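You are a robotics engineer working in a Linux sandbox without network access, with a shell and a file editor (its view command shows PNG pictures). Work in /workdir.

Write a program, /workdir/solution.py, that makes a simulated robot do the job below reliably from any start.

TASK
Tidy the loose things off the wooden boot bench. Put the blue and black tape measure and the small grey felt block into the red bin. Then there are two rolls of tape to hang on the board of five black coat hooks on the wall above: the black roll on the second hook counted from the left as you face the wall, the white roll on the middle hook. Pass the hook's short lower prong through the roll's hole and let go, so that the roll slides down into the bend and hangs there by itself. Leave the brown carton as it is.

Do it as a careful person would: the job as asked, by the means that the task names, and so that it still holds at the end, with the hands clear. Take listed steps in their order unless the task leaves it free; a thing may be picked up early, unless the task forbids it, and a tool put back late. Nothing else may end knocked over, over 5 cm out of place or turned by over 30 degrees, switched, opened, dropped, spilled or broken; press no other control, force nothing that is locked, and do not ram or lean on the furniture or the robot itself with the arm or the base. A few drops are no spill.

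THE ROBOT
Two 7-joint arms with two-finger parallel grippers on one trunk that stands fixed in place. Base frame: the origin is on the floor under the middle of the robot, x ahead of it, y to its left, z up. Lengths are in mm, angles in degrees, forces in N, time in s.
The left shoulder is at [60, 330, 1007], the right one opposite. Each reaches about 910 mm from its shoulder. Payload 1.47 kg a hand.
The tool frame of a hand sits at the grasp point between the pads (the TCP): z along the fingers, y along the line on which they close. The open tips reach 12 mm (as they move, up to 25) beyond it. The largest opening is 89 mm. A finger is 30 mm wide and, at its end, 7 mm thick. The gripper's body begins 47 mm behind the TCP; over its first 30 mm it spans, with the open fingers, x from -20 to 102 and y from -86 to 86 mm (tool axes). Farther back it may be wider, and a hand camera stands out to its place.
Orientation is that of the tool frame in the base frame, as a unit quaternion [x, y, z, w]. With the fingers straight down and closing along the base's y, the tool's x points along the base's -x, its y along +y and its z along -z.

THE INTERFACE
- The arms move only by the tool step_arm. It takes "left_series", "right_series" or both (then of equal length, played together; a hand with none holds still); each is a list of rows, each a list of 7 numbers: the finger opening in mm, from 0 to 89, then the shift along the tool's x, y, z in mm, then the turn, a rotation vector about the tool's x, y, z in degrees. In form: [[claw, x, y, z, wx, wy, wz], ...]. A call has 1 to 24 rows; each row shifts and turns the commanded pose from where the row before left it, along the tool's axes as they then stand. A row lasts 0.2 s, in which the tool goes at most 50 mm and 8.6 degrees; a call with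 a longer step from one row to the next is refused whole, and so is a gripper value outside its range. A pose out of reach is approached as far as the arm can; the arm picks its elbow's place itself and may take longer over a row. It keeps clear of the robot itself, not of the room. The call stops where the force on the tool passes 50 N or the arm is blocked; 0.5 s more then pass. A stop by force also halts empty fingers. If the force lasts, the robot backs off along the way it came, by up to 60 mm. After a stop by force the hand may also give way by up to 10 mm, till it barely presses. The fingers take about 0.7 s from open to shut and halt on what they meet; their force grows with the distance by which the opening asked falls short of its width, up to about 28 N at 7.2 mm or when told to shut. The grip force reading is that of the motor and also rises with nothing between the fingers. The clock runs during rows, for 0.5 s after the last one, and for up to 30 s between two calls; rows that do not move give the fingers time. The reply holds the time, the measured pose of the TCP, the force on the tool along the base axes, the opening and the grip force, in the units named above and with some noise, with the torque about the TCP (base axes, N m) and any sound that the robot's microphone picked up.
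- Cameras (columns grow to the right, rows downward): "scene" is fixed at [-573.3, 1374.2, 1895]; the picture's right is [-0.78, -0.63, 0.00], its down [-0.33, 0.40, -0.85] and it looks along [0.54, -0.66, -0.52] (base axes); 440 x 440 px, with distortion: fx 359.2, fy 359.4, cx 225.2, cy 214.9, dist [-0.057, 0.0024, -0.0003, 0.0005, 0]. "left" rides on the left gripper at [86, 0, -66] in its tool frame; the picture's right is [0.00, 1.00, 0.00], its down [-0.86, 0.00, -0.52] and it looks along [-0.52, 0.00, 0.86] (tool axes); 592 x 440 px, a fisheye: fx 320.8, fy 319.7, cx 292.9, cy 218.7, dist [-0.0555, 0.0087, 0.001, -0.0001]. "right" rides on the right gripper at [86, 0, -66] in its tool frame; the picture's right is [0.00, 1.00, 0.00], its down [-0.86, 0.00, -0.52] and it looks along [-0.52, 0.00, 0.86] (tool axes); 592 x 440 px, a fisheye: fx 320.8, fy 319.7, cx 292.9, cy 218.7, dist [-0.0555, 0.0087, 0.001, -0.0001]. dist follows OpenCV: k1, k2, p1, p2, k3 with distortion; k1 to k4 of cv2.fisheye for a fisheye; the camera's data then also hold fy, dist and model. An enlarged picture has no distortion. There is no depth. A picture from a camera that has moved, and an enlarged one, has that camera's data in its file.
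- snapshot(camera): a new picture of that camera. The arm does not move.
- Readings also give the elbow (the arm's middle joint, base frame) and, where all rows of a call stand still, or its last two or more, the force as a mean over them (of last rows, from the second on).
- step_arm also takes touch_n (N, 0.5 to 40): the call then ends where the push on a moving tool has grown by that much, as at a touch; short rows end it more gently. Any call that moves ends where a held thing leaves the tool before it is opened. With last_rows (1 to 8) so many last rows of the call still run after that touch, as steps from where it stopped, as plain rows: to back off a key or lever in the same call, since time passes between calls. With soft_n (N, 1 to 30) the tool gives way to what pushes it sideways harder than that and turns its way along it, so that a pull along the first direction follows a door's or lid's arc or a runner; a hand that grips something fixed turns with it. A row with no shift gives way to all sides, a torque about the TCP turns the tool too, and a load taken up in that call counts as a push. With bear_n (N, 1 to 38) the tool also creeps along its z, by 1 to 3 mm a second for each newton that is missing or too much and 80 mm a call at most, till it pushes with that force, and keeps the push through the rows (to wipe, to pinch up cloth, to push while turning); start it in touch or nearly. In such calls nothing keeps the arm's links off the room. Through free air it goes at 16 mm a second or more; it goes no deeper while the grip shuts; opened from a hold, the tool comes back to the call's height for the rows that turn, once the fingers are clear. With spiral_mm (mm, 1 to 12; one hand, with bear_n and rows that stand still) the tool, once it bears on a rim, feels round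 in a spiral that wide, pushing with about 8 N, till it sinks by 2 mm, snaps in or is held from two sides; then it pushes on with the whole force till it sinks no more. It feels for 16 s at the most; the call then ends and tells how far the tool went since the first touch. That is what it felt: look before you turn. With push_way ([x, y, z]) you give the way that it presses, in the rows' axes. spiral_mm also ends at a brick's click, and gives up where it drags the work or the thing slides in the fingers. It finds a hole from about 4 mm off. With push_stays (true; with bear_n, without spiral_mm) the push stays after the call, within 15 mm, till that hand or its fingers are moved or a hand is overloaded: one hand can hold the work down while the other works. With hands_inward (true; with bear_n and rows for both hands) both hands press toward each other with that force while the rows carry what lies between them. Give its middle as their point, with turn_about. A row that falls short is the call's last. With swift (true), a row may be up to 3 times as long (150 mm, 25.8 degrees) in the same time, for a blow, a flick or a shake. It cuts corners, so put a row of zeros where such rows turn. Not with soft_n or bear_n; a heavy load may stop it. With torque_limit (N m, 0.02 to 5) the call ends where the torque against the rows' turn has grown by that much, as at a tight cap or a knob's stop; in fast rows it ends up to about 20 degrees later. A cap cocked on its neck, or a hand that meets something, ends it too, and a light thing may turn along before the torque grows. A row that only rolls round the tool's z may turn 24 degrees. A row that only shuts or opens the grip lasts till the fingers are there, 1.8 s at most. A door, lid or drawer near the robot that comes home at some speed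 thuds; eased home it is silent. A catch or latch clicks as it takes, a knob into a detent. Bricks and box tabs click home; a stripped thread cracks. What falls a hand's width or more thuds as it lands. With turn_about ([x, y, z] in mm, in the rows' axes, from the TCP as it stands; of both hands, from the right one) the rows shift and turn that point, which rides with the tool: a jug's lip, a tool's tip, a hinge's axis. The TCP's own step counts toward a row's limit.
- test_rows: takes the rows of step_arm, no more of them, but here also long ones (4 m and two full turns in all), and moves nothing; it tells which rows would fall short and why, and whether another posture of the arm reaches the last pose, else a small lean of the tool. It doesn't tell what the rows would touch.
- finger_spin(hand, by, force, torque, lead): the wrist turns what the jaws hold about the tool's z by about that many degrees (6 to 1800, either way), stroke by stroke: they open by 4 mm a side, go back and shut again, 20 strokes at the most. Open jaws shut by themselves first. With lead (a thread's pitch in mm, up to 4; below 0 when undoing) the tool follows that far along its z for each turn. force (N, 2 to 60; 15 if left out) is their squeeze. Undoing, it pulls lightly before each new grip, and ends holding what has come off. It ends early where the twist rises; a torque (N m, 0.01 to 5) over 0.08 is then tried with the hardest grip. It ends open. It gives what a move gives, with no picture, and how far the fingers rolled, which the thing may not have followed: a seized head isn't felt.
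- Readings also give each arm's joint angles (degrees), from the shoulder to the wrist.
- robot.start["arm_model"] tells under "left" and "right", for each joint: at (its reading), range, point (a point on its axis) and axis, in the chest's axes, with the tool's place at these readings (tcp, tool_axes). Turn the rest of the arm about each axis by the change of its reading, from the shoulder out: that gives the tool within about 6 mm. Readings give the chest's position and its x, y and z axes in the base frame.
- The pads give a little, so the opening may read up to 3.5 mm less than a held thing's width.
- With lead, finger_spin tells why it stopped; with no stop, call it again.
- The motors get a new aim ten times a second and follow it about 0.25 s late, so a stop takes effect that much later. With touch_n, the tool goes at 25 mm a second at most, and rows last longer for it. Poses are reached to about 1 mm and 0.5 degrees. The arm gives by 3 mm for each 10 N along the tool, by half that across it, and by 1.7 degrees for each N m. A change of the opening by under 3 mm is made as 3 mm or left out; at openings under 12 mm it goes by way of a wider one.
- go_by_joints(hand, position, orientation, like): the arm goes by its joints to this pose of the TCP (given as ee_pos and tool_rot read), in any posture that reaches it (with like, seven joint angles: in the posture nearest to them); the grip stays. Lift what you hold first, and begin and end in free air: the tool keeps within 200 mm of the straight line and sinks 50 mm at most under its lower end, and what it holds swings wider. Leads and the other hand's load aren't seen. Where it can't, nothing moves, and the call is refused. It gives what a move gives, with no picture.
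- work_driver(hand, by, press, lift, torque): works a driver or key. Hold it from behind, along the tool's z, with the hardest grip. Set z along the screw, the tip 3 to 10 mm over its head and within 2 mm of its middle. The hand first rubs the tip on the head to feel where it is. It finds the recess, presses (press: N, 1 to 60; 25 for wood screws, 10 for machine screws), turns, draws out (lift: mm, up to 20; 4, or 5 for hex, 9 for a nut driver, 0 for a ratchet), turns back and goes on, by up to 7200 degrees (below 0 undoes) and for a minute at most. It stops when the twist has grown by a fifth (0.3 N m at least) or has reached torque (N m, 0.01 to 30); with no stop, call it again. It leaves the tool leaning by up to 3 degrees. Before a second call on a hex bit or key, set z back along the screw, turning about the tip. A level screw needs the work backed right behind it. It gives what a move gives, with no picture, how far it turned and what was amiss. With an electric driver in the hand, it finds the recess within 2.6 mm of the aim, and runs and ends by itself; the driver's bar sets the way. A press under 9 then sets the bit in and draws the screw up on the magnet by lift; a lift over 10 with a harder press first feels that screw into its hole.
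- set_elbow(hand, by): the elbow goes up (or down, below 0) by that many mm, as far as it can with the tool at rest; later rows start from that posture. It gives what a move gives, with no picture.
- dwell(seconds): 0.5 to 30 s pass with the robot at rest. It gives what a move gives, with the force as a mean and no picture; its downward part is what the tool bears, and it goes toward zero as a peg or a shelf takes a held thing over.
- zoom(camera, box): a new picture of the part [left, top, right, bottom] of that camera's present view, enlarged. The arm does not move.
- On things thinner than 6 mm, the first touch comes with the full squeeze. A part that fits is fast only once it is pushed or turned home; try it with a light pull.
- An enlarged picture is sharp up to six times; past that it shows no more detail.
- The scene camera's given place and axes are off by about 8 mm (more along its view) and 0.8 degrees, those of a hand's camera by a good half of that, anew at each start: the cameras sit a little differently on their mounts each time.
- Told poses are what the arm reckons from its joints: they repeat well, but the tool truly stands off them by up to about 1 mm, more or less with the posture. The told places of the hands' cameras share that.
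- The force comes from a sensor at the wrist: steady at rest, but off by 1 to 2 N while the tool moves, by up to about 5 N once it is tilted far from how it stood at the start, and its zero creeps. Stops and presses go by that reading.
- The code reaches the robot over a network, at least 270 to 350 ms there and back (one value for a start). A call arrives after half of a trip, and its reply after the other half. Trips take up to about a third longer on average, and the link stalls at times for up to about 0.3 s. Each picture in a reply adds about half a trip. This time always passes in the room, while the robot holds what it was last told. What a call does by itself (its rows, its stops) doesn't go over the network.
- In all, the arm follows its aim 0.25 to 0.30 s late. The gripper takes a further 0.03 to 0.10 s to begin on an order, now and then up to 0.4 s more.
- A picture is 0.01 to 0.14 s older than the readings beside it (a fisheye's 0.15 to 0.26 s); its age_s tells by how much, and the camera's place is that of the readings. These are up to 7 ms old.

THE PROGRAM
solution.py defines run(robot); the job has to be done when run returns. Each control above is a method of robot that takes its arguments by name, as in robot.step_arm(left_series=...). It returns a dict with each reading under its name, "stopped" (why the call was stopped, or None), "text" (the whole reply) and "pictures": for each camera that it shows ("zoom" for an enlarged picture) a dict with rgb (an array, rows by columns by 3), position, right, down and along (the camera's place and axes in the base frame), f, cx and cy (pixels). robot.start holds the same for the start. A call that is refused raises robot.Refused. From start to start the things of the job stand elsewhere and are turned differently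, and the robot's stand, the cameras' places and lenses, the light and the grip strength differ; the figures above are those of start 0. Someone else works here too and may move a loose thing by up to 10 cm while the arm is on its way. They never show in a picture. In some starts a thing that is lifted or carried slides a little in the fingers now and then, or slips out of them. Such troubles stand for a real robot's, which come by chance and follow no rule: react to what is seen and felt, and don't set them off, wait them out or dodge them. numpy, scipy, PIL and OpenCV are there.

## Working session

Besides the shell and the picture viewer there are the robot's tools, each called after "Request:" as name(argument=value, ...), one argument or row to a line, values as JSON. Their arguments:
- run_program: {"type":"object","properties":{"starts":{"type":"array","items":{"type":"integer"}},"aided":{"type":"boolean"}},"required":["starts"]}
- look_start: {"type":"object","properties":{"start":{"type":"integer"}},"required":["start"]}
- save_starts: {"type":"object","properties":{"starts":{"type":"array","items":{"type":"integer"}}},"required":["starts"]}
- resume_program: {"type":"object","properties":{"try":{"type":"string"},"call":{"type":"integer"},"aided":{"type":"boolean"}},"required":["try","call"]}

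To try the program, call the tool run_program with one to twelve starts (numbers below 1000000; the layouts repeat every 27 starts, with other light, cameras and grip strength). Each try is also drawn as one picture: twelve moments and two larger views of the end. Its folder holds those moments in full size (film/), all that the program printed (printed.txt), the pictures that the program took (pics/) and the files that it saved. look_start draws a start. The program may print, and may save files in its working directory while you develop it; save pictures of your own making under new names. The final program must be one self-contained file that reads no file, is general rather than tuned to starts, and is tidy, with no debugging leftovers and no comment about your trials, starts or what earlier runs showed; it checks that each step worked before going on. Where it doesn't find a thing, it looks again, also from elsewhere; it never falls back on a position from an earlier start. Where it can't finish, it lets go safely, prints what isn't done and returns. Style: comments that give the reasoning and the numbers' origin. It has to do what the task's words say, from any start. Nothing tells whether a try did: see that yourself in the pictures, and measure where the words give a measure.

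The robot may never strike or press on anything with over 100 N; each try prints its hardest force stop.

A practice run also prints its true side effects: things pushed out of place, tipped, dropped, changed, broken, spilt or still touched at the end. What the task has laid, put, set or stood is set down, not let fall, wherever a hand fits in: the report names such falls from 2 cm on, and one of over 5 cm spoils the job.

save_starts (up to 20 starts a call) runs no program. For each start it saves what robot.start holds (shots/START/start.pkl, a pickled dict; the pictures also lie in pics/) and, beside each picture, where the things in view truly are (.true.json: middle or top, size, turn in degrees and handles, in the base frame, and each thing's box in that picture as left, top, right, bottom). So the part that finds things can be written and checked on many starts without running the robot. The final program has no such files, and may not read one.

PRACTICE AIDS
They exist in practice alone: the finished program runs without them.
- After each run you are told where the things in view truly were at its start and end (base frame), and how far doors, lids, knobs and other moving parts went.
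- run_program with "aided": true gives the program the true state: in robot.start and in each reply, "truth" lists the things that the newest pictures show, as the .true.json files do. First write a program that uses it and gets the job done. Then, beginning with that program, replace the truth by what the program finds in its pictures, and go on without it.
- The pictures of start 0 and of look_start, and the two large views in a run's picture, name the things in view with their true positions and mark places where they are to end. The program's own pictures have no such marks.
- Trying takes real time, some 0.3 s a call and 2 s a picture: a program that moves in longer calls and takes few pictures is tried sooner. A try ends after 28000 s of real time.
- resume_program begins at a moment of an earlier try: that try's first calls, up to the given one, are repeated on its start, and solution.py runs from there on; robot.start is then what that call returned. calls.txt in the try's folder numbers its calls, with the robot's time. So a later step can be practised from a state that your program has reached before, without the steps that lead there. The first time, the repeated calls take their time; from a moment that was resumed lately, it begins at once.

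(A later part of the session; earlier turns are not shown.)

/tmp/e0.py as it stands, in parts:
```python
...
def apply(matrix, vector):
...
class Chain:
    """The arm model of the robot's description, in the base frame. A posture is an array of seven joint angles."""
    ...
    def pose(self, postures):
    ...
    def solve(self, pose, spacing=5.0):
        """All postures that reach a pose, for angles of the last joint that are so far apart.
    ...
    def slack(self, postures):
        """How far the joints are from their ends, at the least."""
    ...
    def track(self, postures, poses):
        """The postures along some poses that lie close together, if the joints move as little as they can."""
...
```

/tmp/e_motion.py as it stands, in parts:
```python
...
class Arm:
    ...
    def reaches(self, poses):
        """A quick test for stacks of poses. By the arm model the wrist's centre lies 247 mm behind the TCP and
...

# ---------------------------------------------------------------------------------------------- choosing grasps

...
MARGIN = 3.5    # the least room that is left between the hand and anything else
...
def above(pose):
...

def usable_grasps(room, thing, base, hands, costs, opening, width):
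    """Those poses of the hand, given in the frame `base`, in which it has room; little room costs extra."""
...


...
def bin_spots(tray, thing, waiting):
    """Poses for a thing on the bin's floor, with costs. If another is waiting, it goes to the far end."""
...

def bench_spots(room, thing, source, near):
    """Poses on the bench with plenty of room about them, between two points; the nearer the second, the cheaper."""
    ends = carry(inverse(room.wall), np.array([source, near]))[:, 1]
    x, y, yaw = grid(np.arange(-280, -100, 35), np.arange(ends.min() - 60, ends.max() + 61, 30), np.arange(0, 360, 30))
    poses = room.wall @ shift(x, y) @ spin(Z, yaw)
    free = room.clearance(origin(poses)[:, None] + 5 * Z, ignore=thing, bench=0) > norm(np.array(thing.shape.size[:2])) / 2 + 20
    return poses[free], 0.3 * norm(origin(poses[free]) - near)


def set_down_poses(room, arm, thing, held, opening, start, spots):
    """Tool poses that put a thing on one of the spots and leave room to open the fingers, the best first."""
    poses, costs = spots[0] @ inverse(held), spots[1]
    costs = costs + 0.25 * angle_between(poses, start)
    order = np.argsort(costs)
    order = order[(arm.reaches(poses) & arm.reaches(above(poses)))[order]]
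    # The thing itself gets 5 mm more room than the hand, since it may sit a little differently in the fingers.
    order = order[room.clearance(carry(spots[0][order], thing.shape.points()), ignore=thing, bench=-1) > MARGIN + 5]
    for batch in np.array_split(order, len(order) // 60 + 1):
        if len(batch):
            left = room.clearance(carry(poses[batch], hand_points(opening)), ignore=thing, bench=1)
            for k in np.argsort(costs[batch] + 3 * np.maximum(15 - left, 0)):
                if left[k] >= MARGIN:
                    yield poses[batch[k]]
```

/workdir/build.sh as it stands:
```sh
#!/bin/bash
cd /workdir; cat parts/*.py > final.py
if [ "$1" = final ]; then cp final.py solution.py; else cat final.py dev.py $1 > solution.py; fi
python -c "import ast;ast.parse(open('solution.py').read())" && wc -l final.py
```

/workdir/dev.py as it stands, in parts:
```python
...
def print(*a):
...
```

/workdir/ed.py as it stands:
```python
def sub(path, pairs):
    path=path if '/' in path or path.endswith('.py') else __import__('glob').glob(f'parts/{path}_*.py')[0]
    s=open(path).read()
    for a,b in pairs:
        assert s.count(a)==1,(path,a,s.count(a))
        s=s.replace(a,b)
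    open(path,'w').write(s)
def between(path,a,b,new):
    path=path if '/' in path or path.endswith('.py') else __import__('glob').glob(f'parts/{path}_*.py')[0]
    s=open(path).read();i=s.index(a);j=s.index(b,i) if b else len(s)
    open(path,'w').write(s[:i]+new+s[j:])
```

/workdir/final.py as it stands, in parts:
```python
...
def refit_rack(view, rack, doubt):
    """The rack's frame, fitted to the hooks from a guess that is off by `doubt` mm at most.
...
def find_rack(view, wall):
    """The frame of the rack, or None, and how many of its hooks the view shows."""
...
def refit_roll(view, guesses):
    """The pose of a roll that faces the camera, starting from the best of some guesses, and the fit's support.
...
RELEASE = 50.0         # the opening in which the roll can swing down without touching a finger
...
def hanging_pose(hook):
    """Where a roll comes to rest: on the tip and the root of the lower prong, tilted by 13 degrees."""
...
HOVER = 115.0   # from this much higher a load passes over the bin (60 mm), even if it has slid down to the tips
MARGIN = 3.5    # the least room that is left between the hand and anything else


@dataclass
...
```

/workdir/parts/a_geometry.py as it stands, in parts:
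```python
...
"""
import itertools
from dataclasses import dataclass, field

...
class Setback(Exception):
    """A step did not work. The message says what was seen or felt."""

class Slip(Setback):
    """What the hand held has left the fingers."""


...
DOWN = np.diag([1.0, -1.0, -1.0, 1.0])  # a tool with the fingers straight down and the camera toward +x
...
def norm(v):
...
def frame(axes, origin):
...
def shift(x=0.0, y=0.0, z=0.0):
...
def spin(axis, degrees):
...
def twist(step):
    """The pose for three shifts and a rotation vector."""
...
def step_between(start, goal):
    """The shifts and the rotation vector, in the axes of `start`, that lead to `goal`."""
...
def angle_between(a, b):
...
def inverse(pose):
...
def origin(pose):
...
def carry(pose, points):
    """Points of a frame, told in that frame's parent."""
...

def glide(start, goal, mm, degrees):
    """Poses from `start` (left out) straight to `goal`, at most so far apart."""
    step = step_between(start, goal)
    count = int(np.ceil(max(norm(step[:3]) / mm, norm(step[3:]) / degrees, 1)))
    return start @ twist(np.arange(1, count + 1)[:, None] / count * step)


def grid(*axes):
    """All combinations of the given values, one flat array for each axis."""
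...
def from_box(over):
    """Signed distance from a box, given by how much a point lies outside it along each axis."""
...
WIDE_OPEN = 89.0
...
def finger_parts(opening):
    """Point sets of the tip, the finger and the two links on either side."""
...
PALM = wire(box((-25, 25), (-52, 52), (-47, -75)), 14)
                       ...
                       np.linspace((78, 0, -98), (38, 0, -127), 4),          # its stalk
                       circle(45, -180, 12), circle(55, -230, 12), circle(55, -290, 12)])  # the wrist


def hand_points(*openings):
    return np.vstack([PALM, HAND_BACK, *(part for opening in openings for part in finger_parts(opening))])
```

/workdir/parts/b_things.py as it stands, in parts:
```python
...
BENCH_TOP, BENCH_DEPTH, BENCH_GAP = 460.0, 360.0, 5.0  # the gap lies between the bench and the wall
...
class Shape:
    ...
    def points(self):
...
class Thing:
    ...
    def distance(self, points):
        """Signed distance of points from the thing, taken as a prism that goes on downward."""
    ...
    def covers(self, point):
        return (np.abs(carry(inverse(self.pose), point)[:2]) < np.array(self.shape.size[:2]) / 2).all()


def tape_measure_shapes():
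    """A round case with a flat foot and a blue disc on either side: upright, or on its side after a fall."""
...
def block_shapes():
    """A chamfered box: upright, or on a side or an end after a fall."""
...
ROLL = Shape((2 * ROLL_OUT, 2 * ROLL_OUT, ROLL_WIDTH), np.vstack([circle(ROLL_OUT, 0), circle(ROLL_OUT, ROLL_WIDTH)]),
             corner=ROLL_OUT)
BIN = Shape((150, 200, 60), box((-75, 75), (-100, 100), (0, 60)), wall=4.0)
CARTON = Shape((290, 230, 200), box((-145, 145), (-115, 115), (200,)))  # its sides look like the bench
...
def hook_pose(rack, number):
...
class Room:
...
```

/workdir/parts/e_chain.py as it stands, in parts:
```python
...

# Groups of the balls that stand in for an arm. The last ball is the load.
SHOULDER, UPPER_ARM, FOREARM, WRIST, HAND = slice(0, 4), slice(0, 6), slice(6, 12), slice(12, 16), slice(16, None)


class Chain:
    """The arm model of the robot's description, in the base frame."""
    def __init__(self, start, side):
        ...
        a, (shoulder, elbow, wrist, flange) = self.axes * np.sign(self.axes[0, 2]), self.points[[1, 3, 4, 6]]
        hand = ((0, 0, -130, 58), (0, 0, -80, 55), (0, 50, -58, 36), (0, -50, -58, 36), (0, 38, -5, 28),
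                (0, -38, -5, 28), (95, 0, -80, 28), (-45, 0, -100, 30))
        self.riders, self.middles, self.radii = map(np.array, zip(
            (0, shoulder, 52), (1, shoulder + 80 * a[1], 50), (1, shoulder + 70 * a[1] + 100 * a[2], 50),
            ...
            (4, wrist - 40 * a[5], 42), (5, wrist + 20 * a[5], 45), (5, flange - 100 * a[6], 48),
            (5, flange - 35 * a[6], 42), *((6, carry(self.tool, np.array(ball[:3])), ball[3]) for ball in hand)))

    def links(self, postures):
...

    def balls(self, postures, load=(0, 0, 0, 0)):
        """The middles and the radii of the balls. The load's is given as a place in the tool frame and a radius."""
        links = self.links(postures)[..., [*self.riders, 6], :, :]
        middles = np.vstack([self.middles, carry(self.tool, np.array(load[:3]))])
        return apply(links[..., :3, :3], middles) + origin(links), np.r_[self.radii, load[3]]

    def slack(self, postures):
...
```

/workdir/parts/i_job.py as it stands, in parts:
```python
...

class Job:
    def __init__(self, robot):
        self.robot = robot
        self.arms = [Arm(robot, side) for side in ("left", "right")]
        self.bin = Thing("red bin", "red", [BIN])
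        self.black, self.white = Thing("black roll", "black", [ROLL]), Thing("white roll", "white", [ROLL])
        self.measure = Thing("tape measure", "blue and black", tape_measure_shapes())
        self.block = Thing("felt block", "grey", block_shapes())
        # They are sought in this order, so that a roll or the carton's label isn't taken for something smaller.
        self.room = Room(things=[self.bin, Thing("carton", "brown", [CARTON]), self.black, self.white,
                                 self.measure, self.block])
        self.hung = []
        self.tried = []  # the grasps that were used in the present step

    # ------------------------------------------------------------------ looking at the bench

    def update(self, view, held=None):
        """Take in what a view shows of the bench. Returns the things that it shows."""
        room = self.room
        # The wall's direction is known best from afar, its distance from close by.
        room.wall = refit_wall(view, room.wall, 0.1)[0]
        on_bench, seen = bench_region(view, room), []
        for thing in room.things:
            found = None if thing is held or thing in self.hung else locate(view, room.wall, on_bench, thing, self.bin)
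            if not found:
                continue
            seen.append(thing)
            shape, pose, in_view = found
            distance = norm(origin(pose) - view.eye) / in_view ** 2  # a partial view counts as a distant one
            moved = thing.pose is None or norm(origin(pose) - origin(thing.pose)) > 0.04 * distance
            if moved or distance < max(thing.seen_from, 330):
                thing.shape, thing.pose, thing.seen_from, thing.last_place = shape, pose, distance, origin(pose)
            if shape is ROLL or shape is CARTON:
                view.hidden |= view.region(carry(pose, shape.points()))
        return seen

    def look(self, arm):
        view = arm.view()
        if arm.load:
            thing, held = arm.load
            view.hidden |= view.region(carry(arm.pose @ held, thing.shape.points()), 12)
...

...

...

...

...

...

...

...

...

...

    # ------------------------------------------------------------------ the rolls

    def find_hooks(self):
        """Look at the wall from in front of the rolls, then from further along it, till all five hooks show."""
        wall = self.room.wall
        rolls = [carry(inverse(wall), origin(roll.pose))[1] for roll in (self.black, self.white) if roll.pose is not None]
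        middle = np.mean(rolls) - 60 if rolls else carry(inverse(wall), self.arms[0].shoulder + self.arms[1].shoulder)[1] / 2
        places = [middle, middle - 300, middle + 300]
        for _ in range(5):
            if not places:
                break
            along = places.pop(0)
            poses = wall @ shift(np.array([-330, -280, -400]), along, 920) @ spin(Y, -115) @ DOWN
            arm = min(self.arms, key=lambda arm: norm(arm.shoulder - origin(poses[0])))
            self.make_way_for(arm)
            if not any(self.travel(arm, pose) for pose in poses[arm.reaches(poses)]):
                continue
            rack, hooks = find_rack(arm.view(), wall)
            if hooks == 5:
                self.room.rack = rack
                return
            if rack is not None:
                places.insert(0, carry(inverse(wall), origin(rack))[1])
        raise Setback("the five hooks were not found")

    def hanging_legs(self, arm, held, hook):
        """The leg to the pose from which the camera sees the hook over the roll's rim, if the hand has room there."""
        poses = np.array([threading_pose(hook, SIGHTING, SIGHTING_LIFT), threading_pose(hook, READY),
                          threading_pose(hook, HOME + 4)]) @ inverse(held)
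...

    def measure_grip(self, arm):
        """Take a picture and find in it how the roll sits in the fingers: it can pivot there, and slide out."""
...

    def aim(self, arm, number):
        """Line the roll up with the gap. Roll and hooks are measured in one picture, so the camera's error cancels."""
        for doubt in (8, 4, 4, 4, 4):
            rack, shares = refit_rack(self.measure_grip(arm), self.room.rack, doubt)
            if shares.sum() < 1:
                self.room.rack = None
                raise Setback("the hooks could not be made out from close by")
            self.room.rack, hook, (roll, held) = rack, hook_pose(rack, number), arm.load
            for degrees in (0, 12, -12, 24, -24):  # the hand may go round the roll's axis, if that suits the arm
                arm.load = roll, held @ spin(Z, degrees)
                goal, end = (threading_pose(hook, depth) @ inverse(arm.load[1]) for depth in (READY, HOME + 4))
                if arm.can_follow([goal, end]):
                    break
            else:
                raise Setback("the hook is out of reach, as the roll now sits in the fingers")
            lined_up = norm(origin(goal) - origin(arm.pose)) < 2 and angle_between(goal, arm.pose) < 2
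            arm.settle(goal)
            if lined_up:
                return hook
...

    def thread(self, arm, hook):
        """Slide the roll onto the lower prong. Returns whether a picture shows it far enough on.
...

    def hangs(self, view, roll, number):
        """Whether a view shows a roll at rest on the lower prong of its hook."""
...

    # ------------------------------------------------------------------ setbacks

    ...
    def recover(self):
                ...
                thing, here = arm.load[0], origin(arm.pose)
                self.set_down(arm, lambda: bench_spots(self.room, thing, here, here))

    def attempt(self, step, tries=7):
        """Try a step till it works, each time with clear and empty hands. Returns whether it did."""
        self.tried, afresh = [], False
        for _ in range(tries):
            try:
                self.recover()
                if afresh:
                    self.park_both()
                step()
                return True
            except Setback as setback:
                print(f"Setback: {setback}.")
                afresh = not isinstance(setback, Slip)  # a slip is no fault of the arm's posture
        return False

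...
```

```bash
cd /workdir && python - <<'E'
from ed import *
sub('a',[('''def glide(start, goal, mm, degrees):
    """Poses from `start` (left out) straight to `goal`, at most so far apart."""
    step = step_between(start, goal)
    count = int(np.ceil(max(norm(step[:3]) / mm, norm(step[3:]) / degrees, 1)))
    return start @ twist(np.arange(1, count + 1)[:, None] / count * step)
''','''def is_near(a, b, mm, degrees):
    return norm(origin(a) - origin(b)) < mm and angle_between(a, b) < degrees


def glide(path, mm, degrees):
    """Poses at most so far apart that lead straight from each pose of a path to the next. The first is left out."""
    poses = []
    for start, goal in itertools.pairwise(path):
        step = step_between(start, goal)
        count = int(np.ceil(max(norm(step[:3]) / mm, norm(step[3:]) / degrees) - 0.01))
        poses += [start @ twist(step * (k + 1) / count) for k in range(count)]
    return np.array(poses or path[-1:])
'''),
('''  # the wrist

''','''  # the wrist
# For ways through free air a few balls are enough: their middles and radii.
HAND_BALLS = np.array([(0, 0, -130, 58), (0, 0, -80, 55), (0, 50, -58, 36), (0, -50, -58, 36), (0, 38, -5, 28),
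                       (0, -38, -5, 28), (95, 0, -80, 28), (-45, 0, -100, 30)], float)

'''),
("import itertools\n","import functools\nimport itertools\n"),
('''class Slip(Setback):
    """What the hand held has left the fingers."""
''','''class NoWay(Setback):
    """No arm, grasp or path was found for a step."""
''')])
sub('e',[('''        hand = ((0, 0, -130, 58), (0, 0, -80, 55), (0, 50, -58, 36), (0, -50, -58, 36), (0, 38, -5, 28),
                (0, -38, -5, 28), (95, 0, -80, 28), (-45, 0, -100, 30))
''',''),
('''            (5, flange - 35 * a[6], 42), *((6, carry(self.tool, np.array(ball[:3])), ball[3]) for ball in hand)))
''','''            (5, flange - 35 * a[6], 42)))
'''),
('''    def balls(self, postures, load=(0, 0, 0, 0)):
        """The middles and the radii of the balls. The load's is given as a place in the tool frame and a radius."""
        links = self.links(postures)[..., [*self.riders, 6], :, :]
        middles = np.vstack([self.middles, carry(self.tool, np.array(load[:3]))])
        return apply(links[..., :3, :3], middles) + origin(links), np.r_[self.radii, load[3]]
''','''    def balls(self, postures, hand):
        """The middles and the radii of the arm's balls, followed by those given for the hand."""
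        links = self.links(postures)[..., [*self.riders, *[6] * len(hand)], :, :]
        middles = np.vstack([self.middles, carry(self.tool, hand[:, :3])])
        return apply(links[..., :3, :3], middles) + origin(links), np.r_[self.radii, hand[:, 3]]
'''),
('''# Groups of the balls that stand in for an arm. The last ball is the load.
SHOULDER, UPPER_ARM, FOREARM, WRIST, HAND = slice(0, 4), slice(0, 6), slice(6, 12), slice(12, 16), slice(16, None)


''','')])
E
cat > parts/f_space.py <<'E'


# ---------------------------------------------------------------------------------------------- choosing ways

# The trunk as boxes (lowest and highest corner): pedestal, plate, post, head, and the columns under the shoulders.
TRUNK = np.array([[(-120, -120, 0), (120, 120, 675)], [(-135, -465, 675), (165, 465, 742)],
                  [(-133, -33, 742), (-67, 33, 1500)], [(-165, -90, 1470), (30, 90, 1605)],
                  [(8, 278, 742), (112, 382, 1007)], [(8, -382, 742), (112, -278, 1007)]], float)
UPPER_ARM, FOREARM, WRIST, HAND = 1, 6, 12, 16  # the first of an arm's balls that belongs to each part
PER_DEGREE = 0.15  # the cost of turning the joints; a cost of 1 is about as bad as a grasp that is 1 mm off centre
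RANDOM = np.random.default_rng(0)


@dataclass
class Target:
    """The postures at a roomy pose, `entry`, from which a piece of work can be done, with their costs."""
    entry: np.ndarray
    postures: np.ndarray
    costs: np.ndarray

    def cost_from(self, postures):
        return (PER_DEGREE * norm(postures[..., None, :] - self.postures) + self.costs).min(-1)

    def before(self, onward):
        """This target, with the cost of going on to another."""
        return Target(self.entry, self.postures, self.costs + onward.cost_from(self.postures))


class Space:
    """Where an arm can be with a load, between the room, the trunk and the other arm.

    The robot keeps clear of itself but not of the room, and long straight moves run its joints into their ends.
    So the posture for each piece of work is chosen here, and the way there is planned in joint angles.
    """

    def __init__(self, room, arm, load, other_balls):
        self.room, self.chain, self.refused, self.other_balls = room, arm.chain, arm.refused, other_balls
        self.hand = HAND_BALLS
        if load:
            size = np.array(load[0].shape.size)
            radius = norm(size[1:] if load[0].shape is ROLL else size) / 2
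            self.hand = np.vstack([HAND_BALLS, (*carry(load[1], size / 2 * Z), radius)])

    def margin(self, postures):
        """How far postures are from all that limits them, in mm or the like; above 0 is enough for slow moves.

        The hand's distance from the room isn't part of it, since the hand has to come close to its work.
        """
        middles, radii = self.chain.balls(postures, self.hand)
        others, other_radii = self.other_balls

        def gap(part, balls, sizes):
            return (norm(middles[..., part, None, :] - balls[..., None, :, :]) - radii[part, None] - sizes).min((-1, -2))

        outer = middles[..., FOREARM - 2:, None, :]
        to_trunk = from_box(np.maximum(TRUNK[:, 0] - outer, outer - TRUNK[:, 1])).min(-1) - radii[FOREARM - 2:]
        to_room = self.room.distance(middles[..., UPPER_ARM:HAND, :]) - radii[UPPER_ARM:HAND]
        return np.min([to_room.min(-1) - 15, to_trunk.min(-1) - 10, gap(slice(FOREARM - 2, None), others, other_radii) - 20,
                       gap(slice(WRIST, None), middles[..., :FOREARM, :], radii[:FOREARM]) - 10,
                       gap(slice(HAND, None), middles[..., FOREARM:WRIST, :], radii[FOREARM:WRIST]) - 10,
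                       3 * (self.chain.slack(postures) - 3),
                       2 * (postures[..., 3] - 38),  # the elbow is straight at 22 degrees
                       *(2 * (norm(postures - posture) - 10) for posture in self.refused)], 0)

    def hand_room(self, poses):
        return (self.room.distance(carry(poses, self.hand[:, :3])) - self.hand[:, 3]).min(-1)

    def is_clear(self, start, goal):
        """Whether the hand has 20 mm of room on a straight move, or else about as much as at its ends."""
        rooms = self.hand_room(np.array([start, *glide([start, goal], 20, 6)]))
        return rooms.min() > min(20, rooms[0], rooms[-1]) - 3

    def roomy(self, pose):
        """The nearest pose, higher up or further from the wall, in which the hand has room for a quick move."""
        back, up = grid(np.arange(0, 241, 20), np.arange(0, 151, 30))
        poses = shift(*(np.outer(Z, up) - np.outer(self.room.wall[:3, 0], back))) @ pose
        return poses[np.argmin(np.hypot(back, up) + 100 * np.maximum(40 - self.hand_room(poses), 0))]

    def trace(self, postures, path):
        """Where straight moves along a path take the postures at its start, and the least margin on the way."""
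        trail = self.chain.track(postures, glide(path, 30, 6))
        leaps = np.abs(np.diff(trail, axis=-2)).max(-1)  # the joints leap near a posture in which the arm locks
        return trail[..., -1, :], np.minimum(self.margin(trail[..., 1:, :]), 6 * (20 - leaps)).min(-1)

    def target(self, work):
        """The target for straight moves along the poses `work`, of which the first is in free air; or None."""
        postures = self.chain.solve(work[-1])
        margins = self.margin(postures)
        postures, margins = postures[margins > 5], margins[margins > 5]
        if not len(postures):
            return None
        entry = self.roomy(work[0])
        postures, on_the_way = self.trace(postures, [*work[::-1], entry])
        margins = np.min([margins, on_the_way, self.margin(postures) - 10], 0)
        good = margins > 5
        return Target(entry, postures[good], 0.8 * np.maximum(50 - margins[good], 0)) if good.any() else None

    def route(self, start, target):
        """Postures that lead by straight lines in joint angles to one of the target's; or None.

        First a way with plenty of room is sought, on which a load stays low over the bench, in case it slips.
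        """
        top = origin(np.array([self.chain.pose(start), target.entry]))[:, 2].max() + 150

        def plain(postures):
            return np.minimum(self.margin(postures), self.hand_room(self.chain.pose(postures)))

        def sheltered(postures):
            place = carry(self.chain.pose(postures), self.hand[-1, :3])
            (x, y, _), (low, high) = np.moveaxis(carry(inverse(self.room.wall), place), -1, 0), self.room.bench_ends()
            return np.min([plain(postures), x + BENCH_DEPTH, y - low, high - y, top - place[..., 2]], 0)

        demands = [(sheltered, 40), (sheltered, 20)] * (len(self.hand) > len(HAND_BALLS)) + [(plain, 40), (plain, 20)]
        routes = (shortest_route(start, target, margin, needed) for margin, needed in demands)
        return next((route for route in routes if route is not None), None)


def shortest_route(start, target, margin, needed):
    """The cheapest way to a target over at most two postures drawn at random, with margin(postures) as needed.

    A line is tested only once it is part of the cheapest way. Near an end with less margin, less is needed.
    """
    order = np.argsort(PER_DEGREE * norm(target.postures - start) + target.costs)
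    goals, costs, count = target.postures[order], target.costs[order], 1200
    aims = goals[(RANDOM.random(count) ** 3 * len(goals)).astype(int)]  # mostly the cheap ones
    vias = start + RANDOM.random((count, 1)) * (aims - start) + RANDOM.normal(0, RANDOM.uniform(5, 50, (count, 1)), aims.shape)
    nodes = np.vstack([start, vias[margin(vias) > needed][:250], goals])
    lengths = norm(nodes[:, None] - nodes)
    prices = PER_DEGREE * lengths + 4 * (lengths > 0)

    @functools.cache
    def is_free(a, b):
        along = np.linspace(0, lengths[a, b], 2 + int(lengths[a, b] / 3))
        margins = margin(np.linspace(nodes[a], nodes[b], len(along)))
        return (margins > np.minimum(needed, np.minimum(margins[0] + along / 2, margins[-1] + along[::-1] / 2)) - 3).all()

    for _ in range(250):
        finishes = prices[:, -len(goals):] + costs
        totals = prices[0, :, None] + prices + finishes.min(1)
        i, j = np.unravel_index(totals.argmin(), totals.shape)
        if totals[i, j] == np.inf:
            break
        stops = list(dict.fromkeys([0, i, j, len(nodes) - len(goals) + finishes[j].argmin()]))
        blocked = next((line for line in itertools.pairwise(stops) if not is_free(*line)), None)
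        if blocked is None:
            return nodes[stops[1:]]
        prices[blocked] = np.inf
    return None
E
cat > parts/g_arm.py <<'E'


# ---------------------------------------------------------------------------------------------- moving an arm

class Arm:
    def __init__(self, robot, side):
        self.robot, self.side, self.chain = robot, side, Chain(robot.start, side)
        self.load = None   # what the hand holds: the thing, and its pose in the tool frame
        self.refused = []  # postures to which the robot would not go
        self.read(robot.start)
        self.home, self.home_angles, self.opening = self.pose, self.angles, WIDE_OPEN
        picture = robot.start["pictures"][side]
        # Most of the first picture is grey wall and floor, which tells the camera's colour cast.
        colours = picture["rgb"][60:-60, 100:-100].reshape(-1, 3) + 1.0
        self.cast = np.median(colours / colours[:, 1:2], 0)
        self.mount = calibrate(picture, self.pose, self.width, self.cast)

    def read(self, reply):
        self.pose = frame(Rotation.from_quat(reply[f"{self.side}_tool_rot"]).as_matrix(), reply[f"{self.side}_ee_pos"])
        self.width, self.angles = reply[f"{self.side}_gripper_width"], np.array(reply[f"{self.side}_joint angles"])
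        self.force = np.array(reply[f"{self.side}_contact_force"])

    def view(self, picture=None):
        """A picture of the hand's camera in which the hand itself is marked as hidden."""
        view = View(picture or self.robot.snapshot(camera=self.side)["pictures"][self.side], self.mount, self.cast)
        for part in (PALM, *finger_parts(self.width)):
            view.hidden |= view.region(carry(self.pose, part), 3)
        return view

    def is_out(self):
        return not is_near(self.pose, self.home, 20, 10)

    def was_stopped(self, reply):
        """Take in the reply to a move. Raises if what was held is gone."""
        self.read(reply)
        if self.load and reply["stopped"]:
            self.rest()  # empty fingers need a moment to shut
        if self.load and self.width < 8:
            thing, self.load = self.load[0], None
            thing.last_place = origin(self.pose)
            raise Setback(f"the {thing.name} slipped out of the fingers")
        return bool(reply["stopped"])

    def play(self, poses, **options):
        """Go to one pose in each row. Returns whether the arm was stopped."""
        for part in np.array_split(np.array(poses), (len(poses) + 23) // 24):
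            rows = [[self.opening, *step_between(a, b).tolist()] for a, b in itertools.pairwise([self.pose, *part])]
            if self.was_stopped(self.robot.step_arm(**{f"{self.side}_series": rows}, **options)):
                return True
            if not is_near(self.pose, part[-1], 12, 4):
                raise Setback(f"the {self.side} arm fell short")
        return False

    def follow(self, path, mm=30.0):
        """Move through free air, straight from pose to pose, by so much in each row."""
        if self.play(glide([self.pose, *path], mm, 7.5)):
            raise Setback(f"the {self.side} arm was stopped on its way")

    def settle(self, goal):
        """Go to a nearby pose, and take out what is left of the error."""
        for _ in range(2):
            if not is_near(self.pose, goal, 0.6, 0.4):
                self.follow([goal], 20)

    def feel(self, goal, force):
        """Move slowly till the goal or a touch. Returns whether it touched."""
        return self.play(glide([self.pose, goal], 5, 2), touch_n=force)

    def swing(self, posture):
        """Go to a posture along the straight line in joint angles. Returns whether the robot went that way.

        The robot refuses a line on which the tool strays far or sinks by 50 mm, so long ones are halved.
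        """
        line = origin(self.chain.pose(np.linspace(self.angles, posture, 9)))
        if np.abs(posture - self.angles).max() > 70 or norm(line - np.linspace(line[0], line[-1], 9)).max() > 40:
            return self.swing((self.angles + posture) / 2) and self.swing(posture)
        goal = self.chain.pose(posture)
        try:
            reply = self.robot.go_by_joints(hand=self.side, position=origin(goal).tolist(), like=posture.tolist(),
                                            orientation=Rotation.from_matrix(goal[:3, :3]).as_quat().tolist())
        except self.robot.Refused:
            reply = None
        if reply and self.was_stopped(reply):
            raise Setback(f"the {self.side} arm was stopped on its way")
        if reply and np.abs(posture - self.angles).max() < 12:
            return True
        self.refused.append(posture)
        return False

    def grip(self, opening):
        if opening != self.opening:
            self.opening = float(opening)
            self.play([self.pose])

    def rest(self):
        """Wait a moment. Returns the mean force on the tool, which is exact only at rest."""
        self.read(self.robot.dwell(seconds=0.5))
        return self.force
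E
python - <<'E'
from ed import *
s=open('/tmp/e_motion.py').read()
open('parts/h_grasps.py','w').write('\n\n'+s[s.index('# ---------------------------------------------------------------------------------------------- choosing grasps'):])
between('h','def bench_spots',None,'''def bench_spots(room, thing, source, near):
    """Poses on the bench with plenty of room around them, about and between two points; cheaper near the second."""
    ends, (low, high) = carry(inverse(room.wall), np.array([source, near]))[:, 1], room.bench_ends()
    ys = np.arange(max(ends.min() - 240, low + 90), min(ends.max() + 240, high - 90), 30)
    x, y, yaw = grid(np.arange(-280, -100, 35), ys, np.arange(0, 360, 30))
    poses, needed = room.wall @ shift(x, y) @ spin(Z, yaw), norm(np.array(thing.shape.size[:2])) / 2 + 20
    free = room.distance(origin(poses), ignore=thing, bench=-1) > needed
    free &= [not any(other.shape is BIN and other.covers(place) for other in room.things) for place in origin(poses)]
    return poses[free], 0.3 * norm(origin(poses[free]) - near)


def set_down_work(room, arm, load, width, start, spots):
    """Ways down to one of the spots with a load, such that there is room to open the fingers, the best first.

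    Each comes as its cost, the pose above and the pose below.
    """
    (thing, held), (places, costs) = load, spots
    poses = places @ inverse(held)
    costs = costs + 0.25 * angle_between(poses, start)
    order = np.argsort(costs)
    order = order[(arm.chain.reaches(poses) & arm.chain.reaches(above(poses)))[order]]
    hand = hand_points(loosened(width))
    for batch in np.array_split(order, len(order) // 200 + 1):
        # The thing itself gets 5 mm more room than the hand, since it may sit a little differently in the fingers.
        batch = batch[room.clearance(carry(places[batch], thing.shape.points()), ignore=thing, bench=-1) > MARGIN + 5]
        left = room.clearance(carry(poses[batch], hand), ignore=thing, bench=1)
        totals = costs[batch] + 3 * np.maximum(15 - left, 0)
        for k in np.argsort(totals):
            if left[k] >= MARGIN:
                yield totals[k], [above(poses[batch[k]]), poses[batch[k]]]
''')
sub('h',[('''def usable_grasps(''','''def loosened(width):
    """The opening that lets go of a thing."""
    return min(width + 10, WIDE_OPEN)


def usable_grasps(''')])
sub('b',[('''        return (np.abs(carry(inverse(self.pose), point)[:2]) < np.array(self.shape.size[:2]) / 2).all()
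''','''        return (np.abs(carry(inverse(self.pose), point)[..., :2]) < np.array(self.shape.size[:2]) / 2).all(-1)
''')])
sub('h',[('''    free = room.distance(origin(poses), ignore=thing, bench=-1) > needed
    free &= [not any(other.shape is BIN and other.covers(place) for other in room.things) for place in origin(poses)]
''','''    free = room.distance(origin(poses), ignore=thing, bench=-1) > needed
    if tray.pose is not None:
        free &= ~tray.covers(origin(poses))
'''),('def bench_spots(room, thing, source, near)','def bench_spots(room, tray, thing, source, near)')])
E
python - <<'E'
exec(open('/workdir/parts/a_geometry.py').read());exec(open('/workdir/parts/b_things.py').read());exec(open('/workdir/parts/d_rack.py').read())
np.set_printoptions(precision=2,suppress=True)
held=inverse(shift(0,43,28.5)@spin(Y,-30)@DOWN@shift(z=-5))
for d,l in((SIGHTING,SIGHTING_LIFT),(READY,0),(HOME,0)):
    p=threading_pose(np.eye(4),d,l)@inverse(held);print(p[:3])
print(spin(Y,-88)@DOWN)
E
```

```text
[[   0.03    0.      1.   -144.03]
 [   0.     -1.      0.     43.  ]
 [   1.      0.     -0.03  -36.45]]
[[  0.03   0.     1.   -77.25]
 [  0.    -1.     0.    43.  ]
 [  1.     0.    -0.03   4.37]]
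[[  0.03   0.     1.   -20.86]
 [  0.    -1.     0.    43.  ]
 [  1.     0.    -0.03 -30.87]]
[[ 0.03  0.    1.    0.  ]
 [ 0.   -1.    0.    0.  ]
 [ 1.    0.   -0.03  0.  ]
 [ 0.    0.    0.    1.  ]]
```

```bash
cd /workdir && ls parts && python - <<'E'
from ed import *
between('i','class Job:','    # ------------------------------------------------------------------ the rolls','''class Job:
    def __init__(self, robot):
        self.robot = robot
        self.arms = [Arm(robot, side) for side in ("left", "right")]
        self.bin = Thing("red bin", "red", [BIN])
        self.black, self.white = Thing("black roll", "black", [ROLL]), Thing("white roll", "white", [ROLL])
        self.measure = Thing("tape measure", "blue and black", tape_measure_shapes())
        self.block = Thing("felt block", "grey", block_shapes())
        # They are sought in this order, so that a roll or the carton's label isn't taken for something smaller.
        self.room = Room(things=[self.bin, Thing("carton", "brown", [CARTON]), self.black, self.white,
                                 self.measure, self.block])
        self.hung = []
        self.tried = []  # the grasps that were used in the present step

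    # ------------------------------------------------------------------ looking at the bench

    def update(self, view, held=None):
        """Take in what a view shows of the bench. Returns the things that it shows."""
        room = self.room
        # The wall's direction is known best from afar, its distance from close by.
        room.wall = refit_wall(view, room.wall, 0.1)[0]
        on_bench, seen = bench_region(view, room), []
        for thing in room.things:
            if thing is held or thing in self.hung:
                continue
            found = locate(view, room.wall, on_bench, thing, self.bin)
            if found:
                seen.append(thing)
                shape, pose, sureness = found
                distance = norm(origin(pose) - view.eye) / sureness ** 2  # a poor view counts as a distant one
                moved = thing.pose is None or norm(origin(pose) - origin(thing.pose)) > 0.03 * distance
                if moved or distance < max(thing.seen_from, 450):
                    thing.shape, thing.pose, thing.seen_from, thing.last_place = shape, pose, distance, origin(pose)
            if thing.pose is not None and (thing.shape is ROLL or found and thing.shape is CARTON):
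                view.hidden |= view.region(carry(thing.pose, thing.shape.points()))
        return seen

    def look(self, arm):
        view = arm.view()
        if arm.load:
            thing, held = arm.load
            view.hidden |= view.region(carry(arm.pose @ held, thing.shape.points()), 12)
        return self.update(view, arm.load and arm.load[0])

    def first_look(self):
        views = [arm.view(self.robot.start["pictures"][arm.side]) for arm in self.arms]
        self.room.wall = find_wall(views)
        for yaw in (25, -25):  # no bench in view: turn the cameras to the sides, where they stand
            if self.room.wall is None:
                for arm in self.arms:
                    arm.follow([arm.home @ spin(Z, yaw)])
                    views.append(arm.view())
                self.room.wall = find_wall(views)
        if self.room.wall is None:
            raise Setback("the bench was not found")
        for view in views:
            self.update(view)

    def nearest_first(self, place):
        """The arms by their distance from a place. One that is at work already has a head start."""
        return sorted(self.arms, key=lambda arm: norm(arm.chain.shoulder - place) - 150 * arm.is_out())

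    def visit(self, poses):
        """Bring either hand to the first of some poses that can be reached. Returns its arm, or None."""
        arms = self.nearest_first(origin(poses[0]))
        return next((arm for arm in arms for pose in poses if self.travel(arm, [pose])), None)

    def search(self, thing):
        """Look for a thing from higher up: first where it was seen last, then all along the bench."""
        wall, (low, high) = self.room.wall, self.room.bench_ends()
        stations = [(along, 400) for along in np.linspace(low + 150, high - 100, 4)]
        if thing.last_place is not None:
            last = carry(inverse(wall), thing.last_place)[1]
            stations = [(last, 260), (last + 90, 330), (last - 90, 330),
                        *sorted(stations, key=lambda station: abs(station[0] - last))]
        for along, height in stations:
            # Leaning by 30 degrees, the camera looks straight down at the middle of the bench.
            places = wall @ shift(np.array([-230, -290, -350]), np.clip(along, low, high), height)
            arm = self.visit(places @ spin(Y, -30) @ DOWN)
            if arm:
                arm.grip(WIDE_OPEN)  # shut fingers would hide the middle of the picture
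                if thing in self.look(arm):
                    return
        thing.pose = None
        raise Setback(f"the {thing.name} was not found")

    # ------------------------------------------------------------------ getting about

    def other(self, arm):
        return self.arms[arm is self.arms[0]]

    def space(self, arm, load, alone=True):
        """The space of an arm; if `alone`, as it will be once the other arm is parked."""
        other = self.other(arm)
        posture = other.home_angles if alone and other.is_out() else other.angles
        return Space(self.room, arm, load, other.chain.balls(posture, HAND_BALLS))

    def travel(self, arm, work, onward=None, alone=True):
        """Go to the first of the poses `work`, in a posture in which straight moves along them can follow, and from
        which the target `onward` is near. Returns whether there was a way."""
        if alone and self.other(arm).is_out():
            if not self.space(arm, arm.load).target(work):
                return False
            self.park(self.other(arm))
        space = self.space(arm, arm.load, alone=False)
        if space.is_at_hand(arm, work):
            arm.follow(work[:1])
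            return True
        way_out, way_in = space.roomy(arm.pose), space.roomy(work[0])
        # A load goes straight where it can, since that is slow and keeps it low.
        if arm.load and space.is_clear(way_out, way_in):
            if space.trace(arm.angles, [arm.pose, way_out, way_in, *work])[1] > 0:
                arm.follow([way_out, way_in, work[0]])
                return True
        for _ in range(5):
            target = space.target(work)
            if not target:
                break
            way_out = space.roomy(arm.pose)
            posture, margin = space.trace(arm.angles, [arm.pose, way_out])
            draw_back = not is_near(arm.pose, way_out, 1, 1) and margin > min(space.margin(arm.angles), 0) - 5
            route = space.route(posture if draw_back else arm.angles, target.before(onward) if onward else target)
            if route is None:
                break
            if draw_back:
                arm.follow([way_out])
            if all(arm.swing(posture) for posture in route):
                arm.follow(work[:1])
                return True
        return False

    def park(self, arm):
        if arm.is_out():
            self.travel(arm, [arm.home], Target(arm.home, arm.home_angles[None], np.zeros(1)), alone=False)

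    def park_both(self):
        for arm in self.arms:
            self.park(arm)

    # ------------------------------------------------------------------ picking up and setting down

    def plan(self, thing, deliveries):
        """The cheapest arm and grasp with which a thing can be taken and also delivered, and the delivery's target.

        deliveries(arm, load, grasp) yields the ways to deliver it, each as a cost and the poses of that work.
        """
        grasps = (roll_grasps if thing.shape is ROLL else block_grasps)(self.room, thing)
        best, choice = np.inf, None
        for arm in self.nearest_first(origin(thing.pose)):
            empty, options = self.space(arm, None), []
            for grasp in grasps:
                if arm.chain.reaches(np.array([grasp.pose, above(grasp.pose)])).all():
                    # After a setback another grasp gets its chance. The one that the hand is over already is kept
                    # if at all possible, since every other needs a new look.
                    used = sum(np.allclose(grasp.held, other.held) for other in self.tried)
                    away = not is_near(arm.pose, above(grasp.pose), *CONFIRMED)
                    options.append((grasp.cost + 30 * used + 80 * away + 20 * self.other(arm).is_out(), grasp))
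            for cost, grasp in sorted(options, key=lambda option: option[0])[:80]:
                if cost + 25 > best:  # the ways cost about that much at the least
                    break
                load, work = (thing, grasp.held), [above(grasp.pose), grasp.pose]
                laden = self.space(arm, load)
                targets = ((price, laden.target(poses)) for price, poses in deliveries(arm, load, grasp))
                price, onward = next((pair for pair in itertools.islice(targets, 8) if pair[1]), (0, None))
                fetch = onward and empty.target(work)
                if fetch:
                    total = cost + price + fetch.before(onward).cost_from(arm.angles)
                    if total < best:
                        best, choice = total, (arm, grasp, onward)
        if choice is None:
            raise NoWay(f"no way was found to take the {thing.name} where it belongs")
        return choice

    def take(self, thing, deliveries):
        """Pick a thing up. It may have been moved meanwhile, so the hand goes down only right after a look
        from straight above has confirmed the plan. Returns the arm."""
        seen_from = None
        for _ in range(7):
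            if thing.pose is None:
                self.search(thing)
            arm, grasp, onward = self.plan(thing, deliveries)
            goal = above(grasp.pose)
            arm.grip(min(arm.opening, grasp.opening))  # the narrower opening is the safer one on the way
            if not self.travel(arm, [goal, grasp.pose], onward):
                self.tried.append(grasp)
                continue
            arm.grip(grasp.opening)
            if seen_from is not None and is_near(seen_from, goal, *CONFIRMED):
                break
            seen_from = arm.pose if thing in self.look(arm) else None
            if seen_from is None:
                self.search(thing)
        else:
            raise Setback(f"the hand did not come to stand over the {thing.name}")
        self.tried.append(grasp)
        arm.settle(goal)
        if arm.feel(grasp.pose, 4) and origin(arm.pose)[2] > origin(grasp.pose)[2] + 3:
            raise Setback(f"the hand touched something on its way down to the {thing.name}")
        arm.grip(0)
        if abs(arm.width - grasp.width) > 7:
            width = arm.width
            arm.grip(grasp.opening)
            raise Setback(f"the fingers shut to {width:.0f} mm on the {thing.name}")
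        arm.load, thing.pose = (thing, grasp.held), None
        arm.follow([goal], 15)
        return arm

    def set_down(self, arm, spots):
        """Put what the hand holds on the best of spots(), as they are after a look from close by."""
        thing, held = arm.load
        for _ in range(4):
            self.look(arm)
            start = arm.pose
            options = itertools.islice(set_down_work(self.room, arm, arm.load, arm.width, start, spots()), 30)
            over, down = next((work for _, work in options if self.travel(arm, work)), (None, None))
            if over is None:
                raise Setback(f"no place was found for the {thing.name}")
            if is_near(start, over, 60, 45):
                break
        arm.settle(over)
        # The thing may have slid down between the pads, so it is the touch that tells where it stands.
        touched = arm.feel(shift(z=-12) @ down, 3)
        if not touched or origin(arm.pose)[2] > origin(down)[2] + 50:
            raise Setback(f"the {thing.name} did not come to stand where it should")
        arm.load, thing.pose, thing.seen_from = None, down @ held, np.inf
        thing.last_place = origin(thing.pose)
        arm.grip(loosened(arm.width))
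        arm.follow([over], 25)

    def move(self, thing, spots):
        """Take a thing to one of spots(), and see where it has come to stand."""
        arm = self.take(thing, lambda arm, load, grasp: set_down_work(self.room, arm, load, grasp.width, grasp.pose,
                                                                      spots()))
        self.set_down(arm, spots)
        if thing not in self.look(arm):
            self.search(thing)

    def stow(self, thing, waiting):
        """Put a thing into the bin; by way of a nearer spot on the bench, if no arm and grasp serve at both ends."""
        for _ in range(3):
            if self.bin.pose is None:
                self.search(self.bin)
            try:
                self.move(thing, lambda: bin_spots(self.bin, thing, waiting))
            except NoWay:
                source, target = origin(thing.pose), origin(self.bin.pose)
                if not self.bin.covers(source):  # if it fell in and the hand doesn't fit there, it may stay
                    self.move(thing, lambda: bench_spots(self.room, self.bin, thing, source, target))
            if self.bin.covers(origin(thing.pose)):
                return
        raise Setback(f"the {thing.name} could not be brought to the bin")

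''')
between('i','    def find_hooks','    def measure_grip','''    def find_hooks(self):
        """Look at the wall from in front of the rolls, then from further along it, till all five hooks show."""
        wall = self.room.wall
        rolls = [origin(roll.pose) for roll in (self.black, self.white) if roll.pose is not None]
        middle = carry(inverse(wall), np.mean(rolls or [arm.chain.shoulder for arm in self.arms], 0))[1] - 60
        places = [middle, middle - 300, middle + 300]
        for _ in range(5):
            arm = places and self.visit(wall @ shift(np.array([-330, -280, -400]), places.pop(0), 920)
                                        @ spin(Y, -115) @ DOWN)
            rack, hooks = find_rack(arm.view(), wall) if arm else (None, 0)
            if hooks == 5:
                self.room.rack = rack
                return
            if rack is not None:
                places.insert(0, carry(inverse(wall), origin(rack))[1])
        raise Setback("the five hooks were not found")

    def hanging_work(self, load, hook):
        """The hand's poses for seeing the hook over the roll's rim and for threading, if it has room there."""
        poses = np.array([threading_pose(hook, SIGHTING, SIGHTING_LIFT), threading_pose(hook, READY),
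                          threading_pose(hook, HOME + 4)]) @ inverse(load[1])
        hand = carry(poses[-1], hand_points(RELEASE))
        if all(other.distance(hand).min() > 10 for other in self.hung):
            yield 0, list(poses)

''')
between('i','    def aim(','    def thread(','''    def aim(self, arm, number):
        """Line the roll up with the gap. Roll and hooks are measured in one picture, so the camera's error cancels."""
        for doubt in (8, 4, 4, 4, 4):
            rack, shares = refit_rack(self.measure_grip(arm), self.room.rack, doubt)
            if shares.sum() < 1:
                self.room.rack = None
                raise Setback("the hooks could not be made out from close by")
            self.room.rack, hook = rack, hook_pose(rack, number)
            work = [threading_pose(hook, depth) @ inverse(arm.load[1]) for depth in (READY, HOME + 4)]
            lined_up = is_near(arm.pose, work[0], 2, 2)
            if not self.travel(arm, work):
                raise Setback("the hook is out of reach, as the roll now sits in the fingers")
            arm.settle(work[0])
            if lined_up:
                return hook
        raise Setback("the roll could not be lined up with the hook")

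''')
between('i','    def hangs(','    # ------------------------------------------------------------------ setbacks','''    def bring(self, roll, number):
        """Take a roll from the bench, thread it onto its hook and let go."""
        hook = hook_pose(self.room.rack, number)
        arm = self.take(roll, lambda arm, load, grasp: self.hanging_work(load, hook))
        if not any(self.travel(arm, work) for _, work in self.hanging_work(arm.load, hook)):
            raise Setback(f"no way was found to bring the {roll.name} to its hook")
        for _ in range(3):
            if self.thread(arm, self.aim(arm, number)):
                break
            self.back_off(arm)
        else:
            raise Setback(f"the {roll.name} did not go over the prong")
        arm.load, roll.last_place = None, origin(hook)
        arm.grip(loosened(arm.width))  # in two stages, so that it sinks between the pads instead of dropping
        arm.grip(RELEASE)
        self.back_off(arm)

    def hangs(self, roll, number):
        """Look whether a roll is at rest on the lower prong of its hook."""
        hook = hook_pose(self.room.rack, number)
        arm = self.visit(hook @ shift(np.array([-145, -200]), 0, -36) @ spin(Y, -88) @ DOWN)
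        if not arm:
            raise Setback(f"no way was found to look at the hook of the {roll.name}")
        arm.grip(WIDE_OPEN)
        resting, top = hanging_pose(hook), np.array([47.0, 0, 20])
        pose, support = refit_roll(arm.view(), resting @ shift(*grid(*[np.arange(-9, 10, 3)] * 3)))
        return support > 0.3 and norm(carry(pose, top) - carry(resting, top)) < 10

    def hang(self, roll, number):
        if self.room.rack is None:
            self.find_hooks()
        hook = hook_pose(self.room.rack, number)
        # A roll that left the fingers at the hook may hang there already.
        if roll.last_place is None or norm(roll.last_place - origin(hook)) > 100:
            self.bring(roll, number)
        if not self.hangs(roll, number):
            roll.last_place = origin(hook) * (1, 1, 0)
            raise Setback(f"the {roll.name} does not hang on its hook")
        roll.pose = hanging_pose(hook_pose(self.room.rack, number))
        self.hung.append(roll)

''')
sub('i',[("bench_spots(self.room, thing, here, here)","bench_spots(self.room, self.bin, thing, here, here)"),
('''        self.tried, afresh = [], False
        for _ in range(tries):
            try:
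                self.recover()
                if afresh:
                    self.park_both()
                step()
                return True
            except Setback as setback:
                print(f"Setback: {setback}.")
                afresh = not isinstance(setback, Slip)  # a slip is no fault of the arm's posture
''','''        self.tried = []
        for _ in range(tries):
            try:
                self.recover()
                step()
                return True
            except Setback as setback:
                print(f"Setback: {setback}.")
''')])
sub('h',[('''MARGIN = 3.5    # the least room that is left between the hand and anything else
''','''MARGIN = 3.5    # the least room that is left between the hand and anything else
CONFIRMED = 35, 17  # a look holds good for grasps that lie within so many mm and degrees of where it was taken
''')])
sub('f',[('''    def roomy(self''','''    def is_at_hand(self, arm, work):
        """Whether an arm can go on to some work by a short, straight move."""
        return (is_near(arm.pose, work[0], 110, 25) and self.is_clear(arm.pose, work[0])
                and self.trace(arm.angles, [arm.pose, *work])[1] > 0)

    def roomy(self''')])
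E
./build.sh final; python -c "import json;print(open('/workdir/tab.py').read()[:600])"; python - <<'E'
import sys;sys.path.insert(0,'/workdir')
import os;os.chdir('/workdir')
from tab import truth
for t in truth(1): print(t)
E
```

```text
a_geometry.py
b_things.py
c_vision.py
d_rack.py
e_chain.py
f_space.py
g_arm.py
h_grasps.py
i_job.py
1570 final.py
import json,pickle,glob,numpy as np,sys
def truth(s):
    T={}
    for c in ['scene','left','right']:
        for t in json.load(open(f'shots/{s}/pics/000_{c}.true.json'))['things']:
            p=t.get('centre',t.get('top'))
            T[(t['name'],tuple(p))]=t
    return list(T.values())
if __name__=='__main__':
  for s in range(40):
    d=pickle.load(open(f'shots/{s}/start.pkl','rb'))
    print(s,'chest',d['chest position'],'L',d['left_ee_pos'],'R',d['right_ee_pos'],d['pictures']['left']['rgb'].shape,d['pictures']['left']['f'],d['pictures']['scene']['rgb'].shape,d['pictures']['scene']['f']
{'name': 'tape measure', 'centre': [421.0, -97.0, 493.0], 'size': [72.0, 32.0, 67.0], 'yaw': -38.0, 'tilt': 1, 'foot_top_z': [460.0, 527.0], 'box': [367, 102, 398, 132]}
{'name': 'parts bin', 'centre': [477.0, -421.0, 490.0], 'size': [150.0, 200.0, 60.0], 'yaw': -112.0, 'tilt': 0, 'foot_top_z': [460.0, 520.0], 'box': [222, 89, 301, 181]}
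{'name': 'felt block', 'centre': [459.0, 41.0, 477.0], 'size': [70.0, 50.0, 35.0], 'yaw': 88.0, 'tilt': 0, 'foot_top_z': [460.0, 495.0], 'box': [410, 122, 440, 145]}
{'name': 'tape roll', 'centre': [590.0, 250.0, 480.0], 'size': [112.0, 112.0, 40.0], 'yaw': -90.0, 'tilt': 0, 'foot_top_z': [460.0, 500.0], 'box': [458, 158, 493, 197]}
{'name': 'second coat hooks hook', 'top': [645.0, 240.0, 1568.0], 'size': [8.0, 15.0], 'yaw': -90.0}
{'name': 'tape roll', 'centre': [590.0, 110.0, 480.0], 'size': [112.0, 112.0, 40.0], 'yaw': -90.0, 'tilt': 0, 'foot_top_z': [460.0, 500.0], 'box': [420, 155, 459, 196]}
{'name': 'third coat hooks hook', 'top': [645.0, 100.0, 1568.0], 'size': [8.0, 15.0], 'yaw': -90.0}
```

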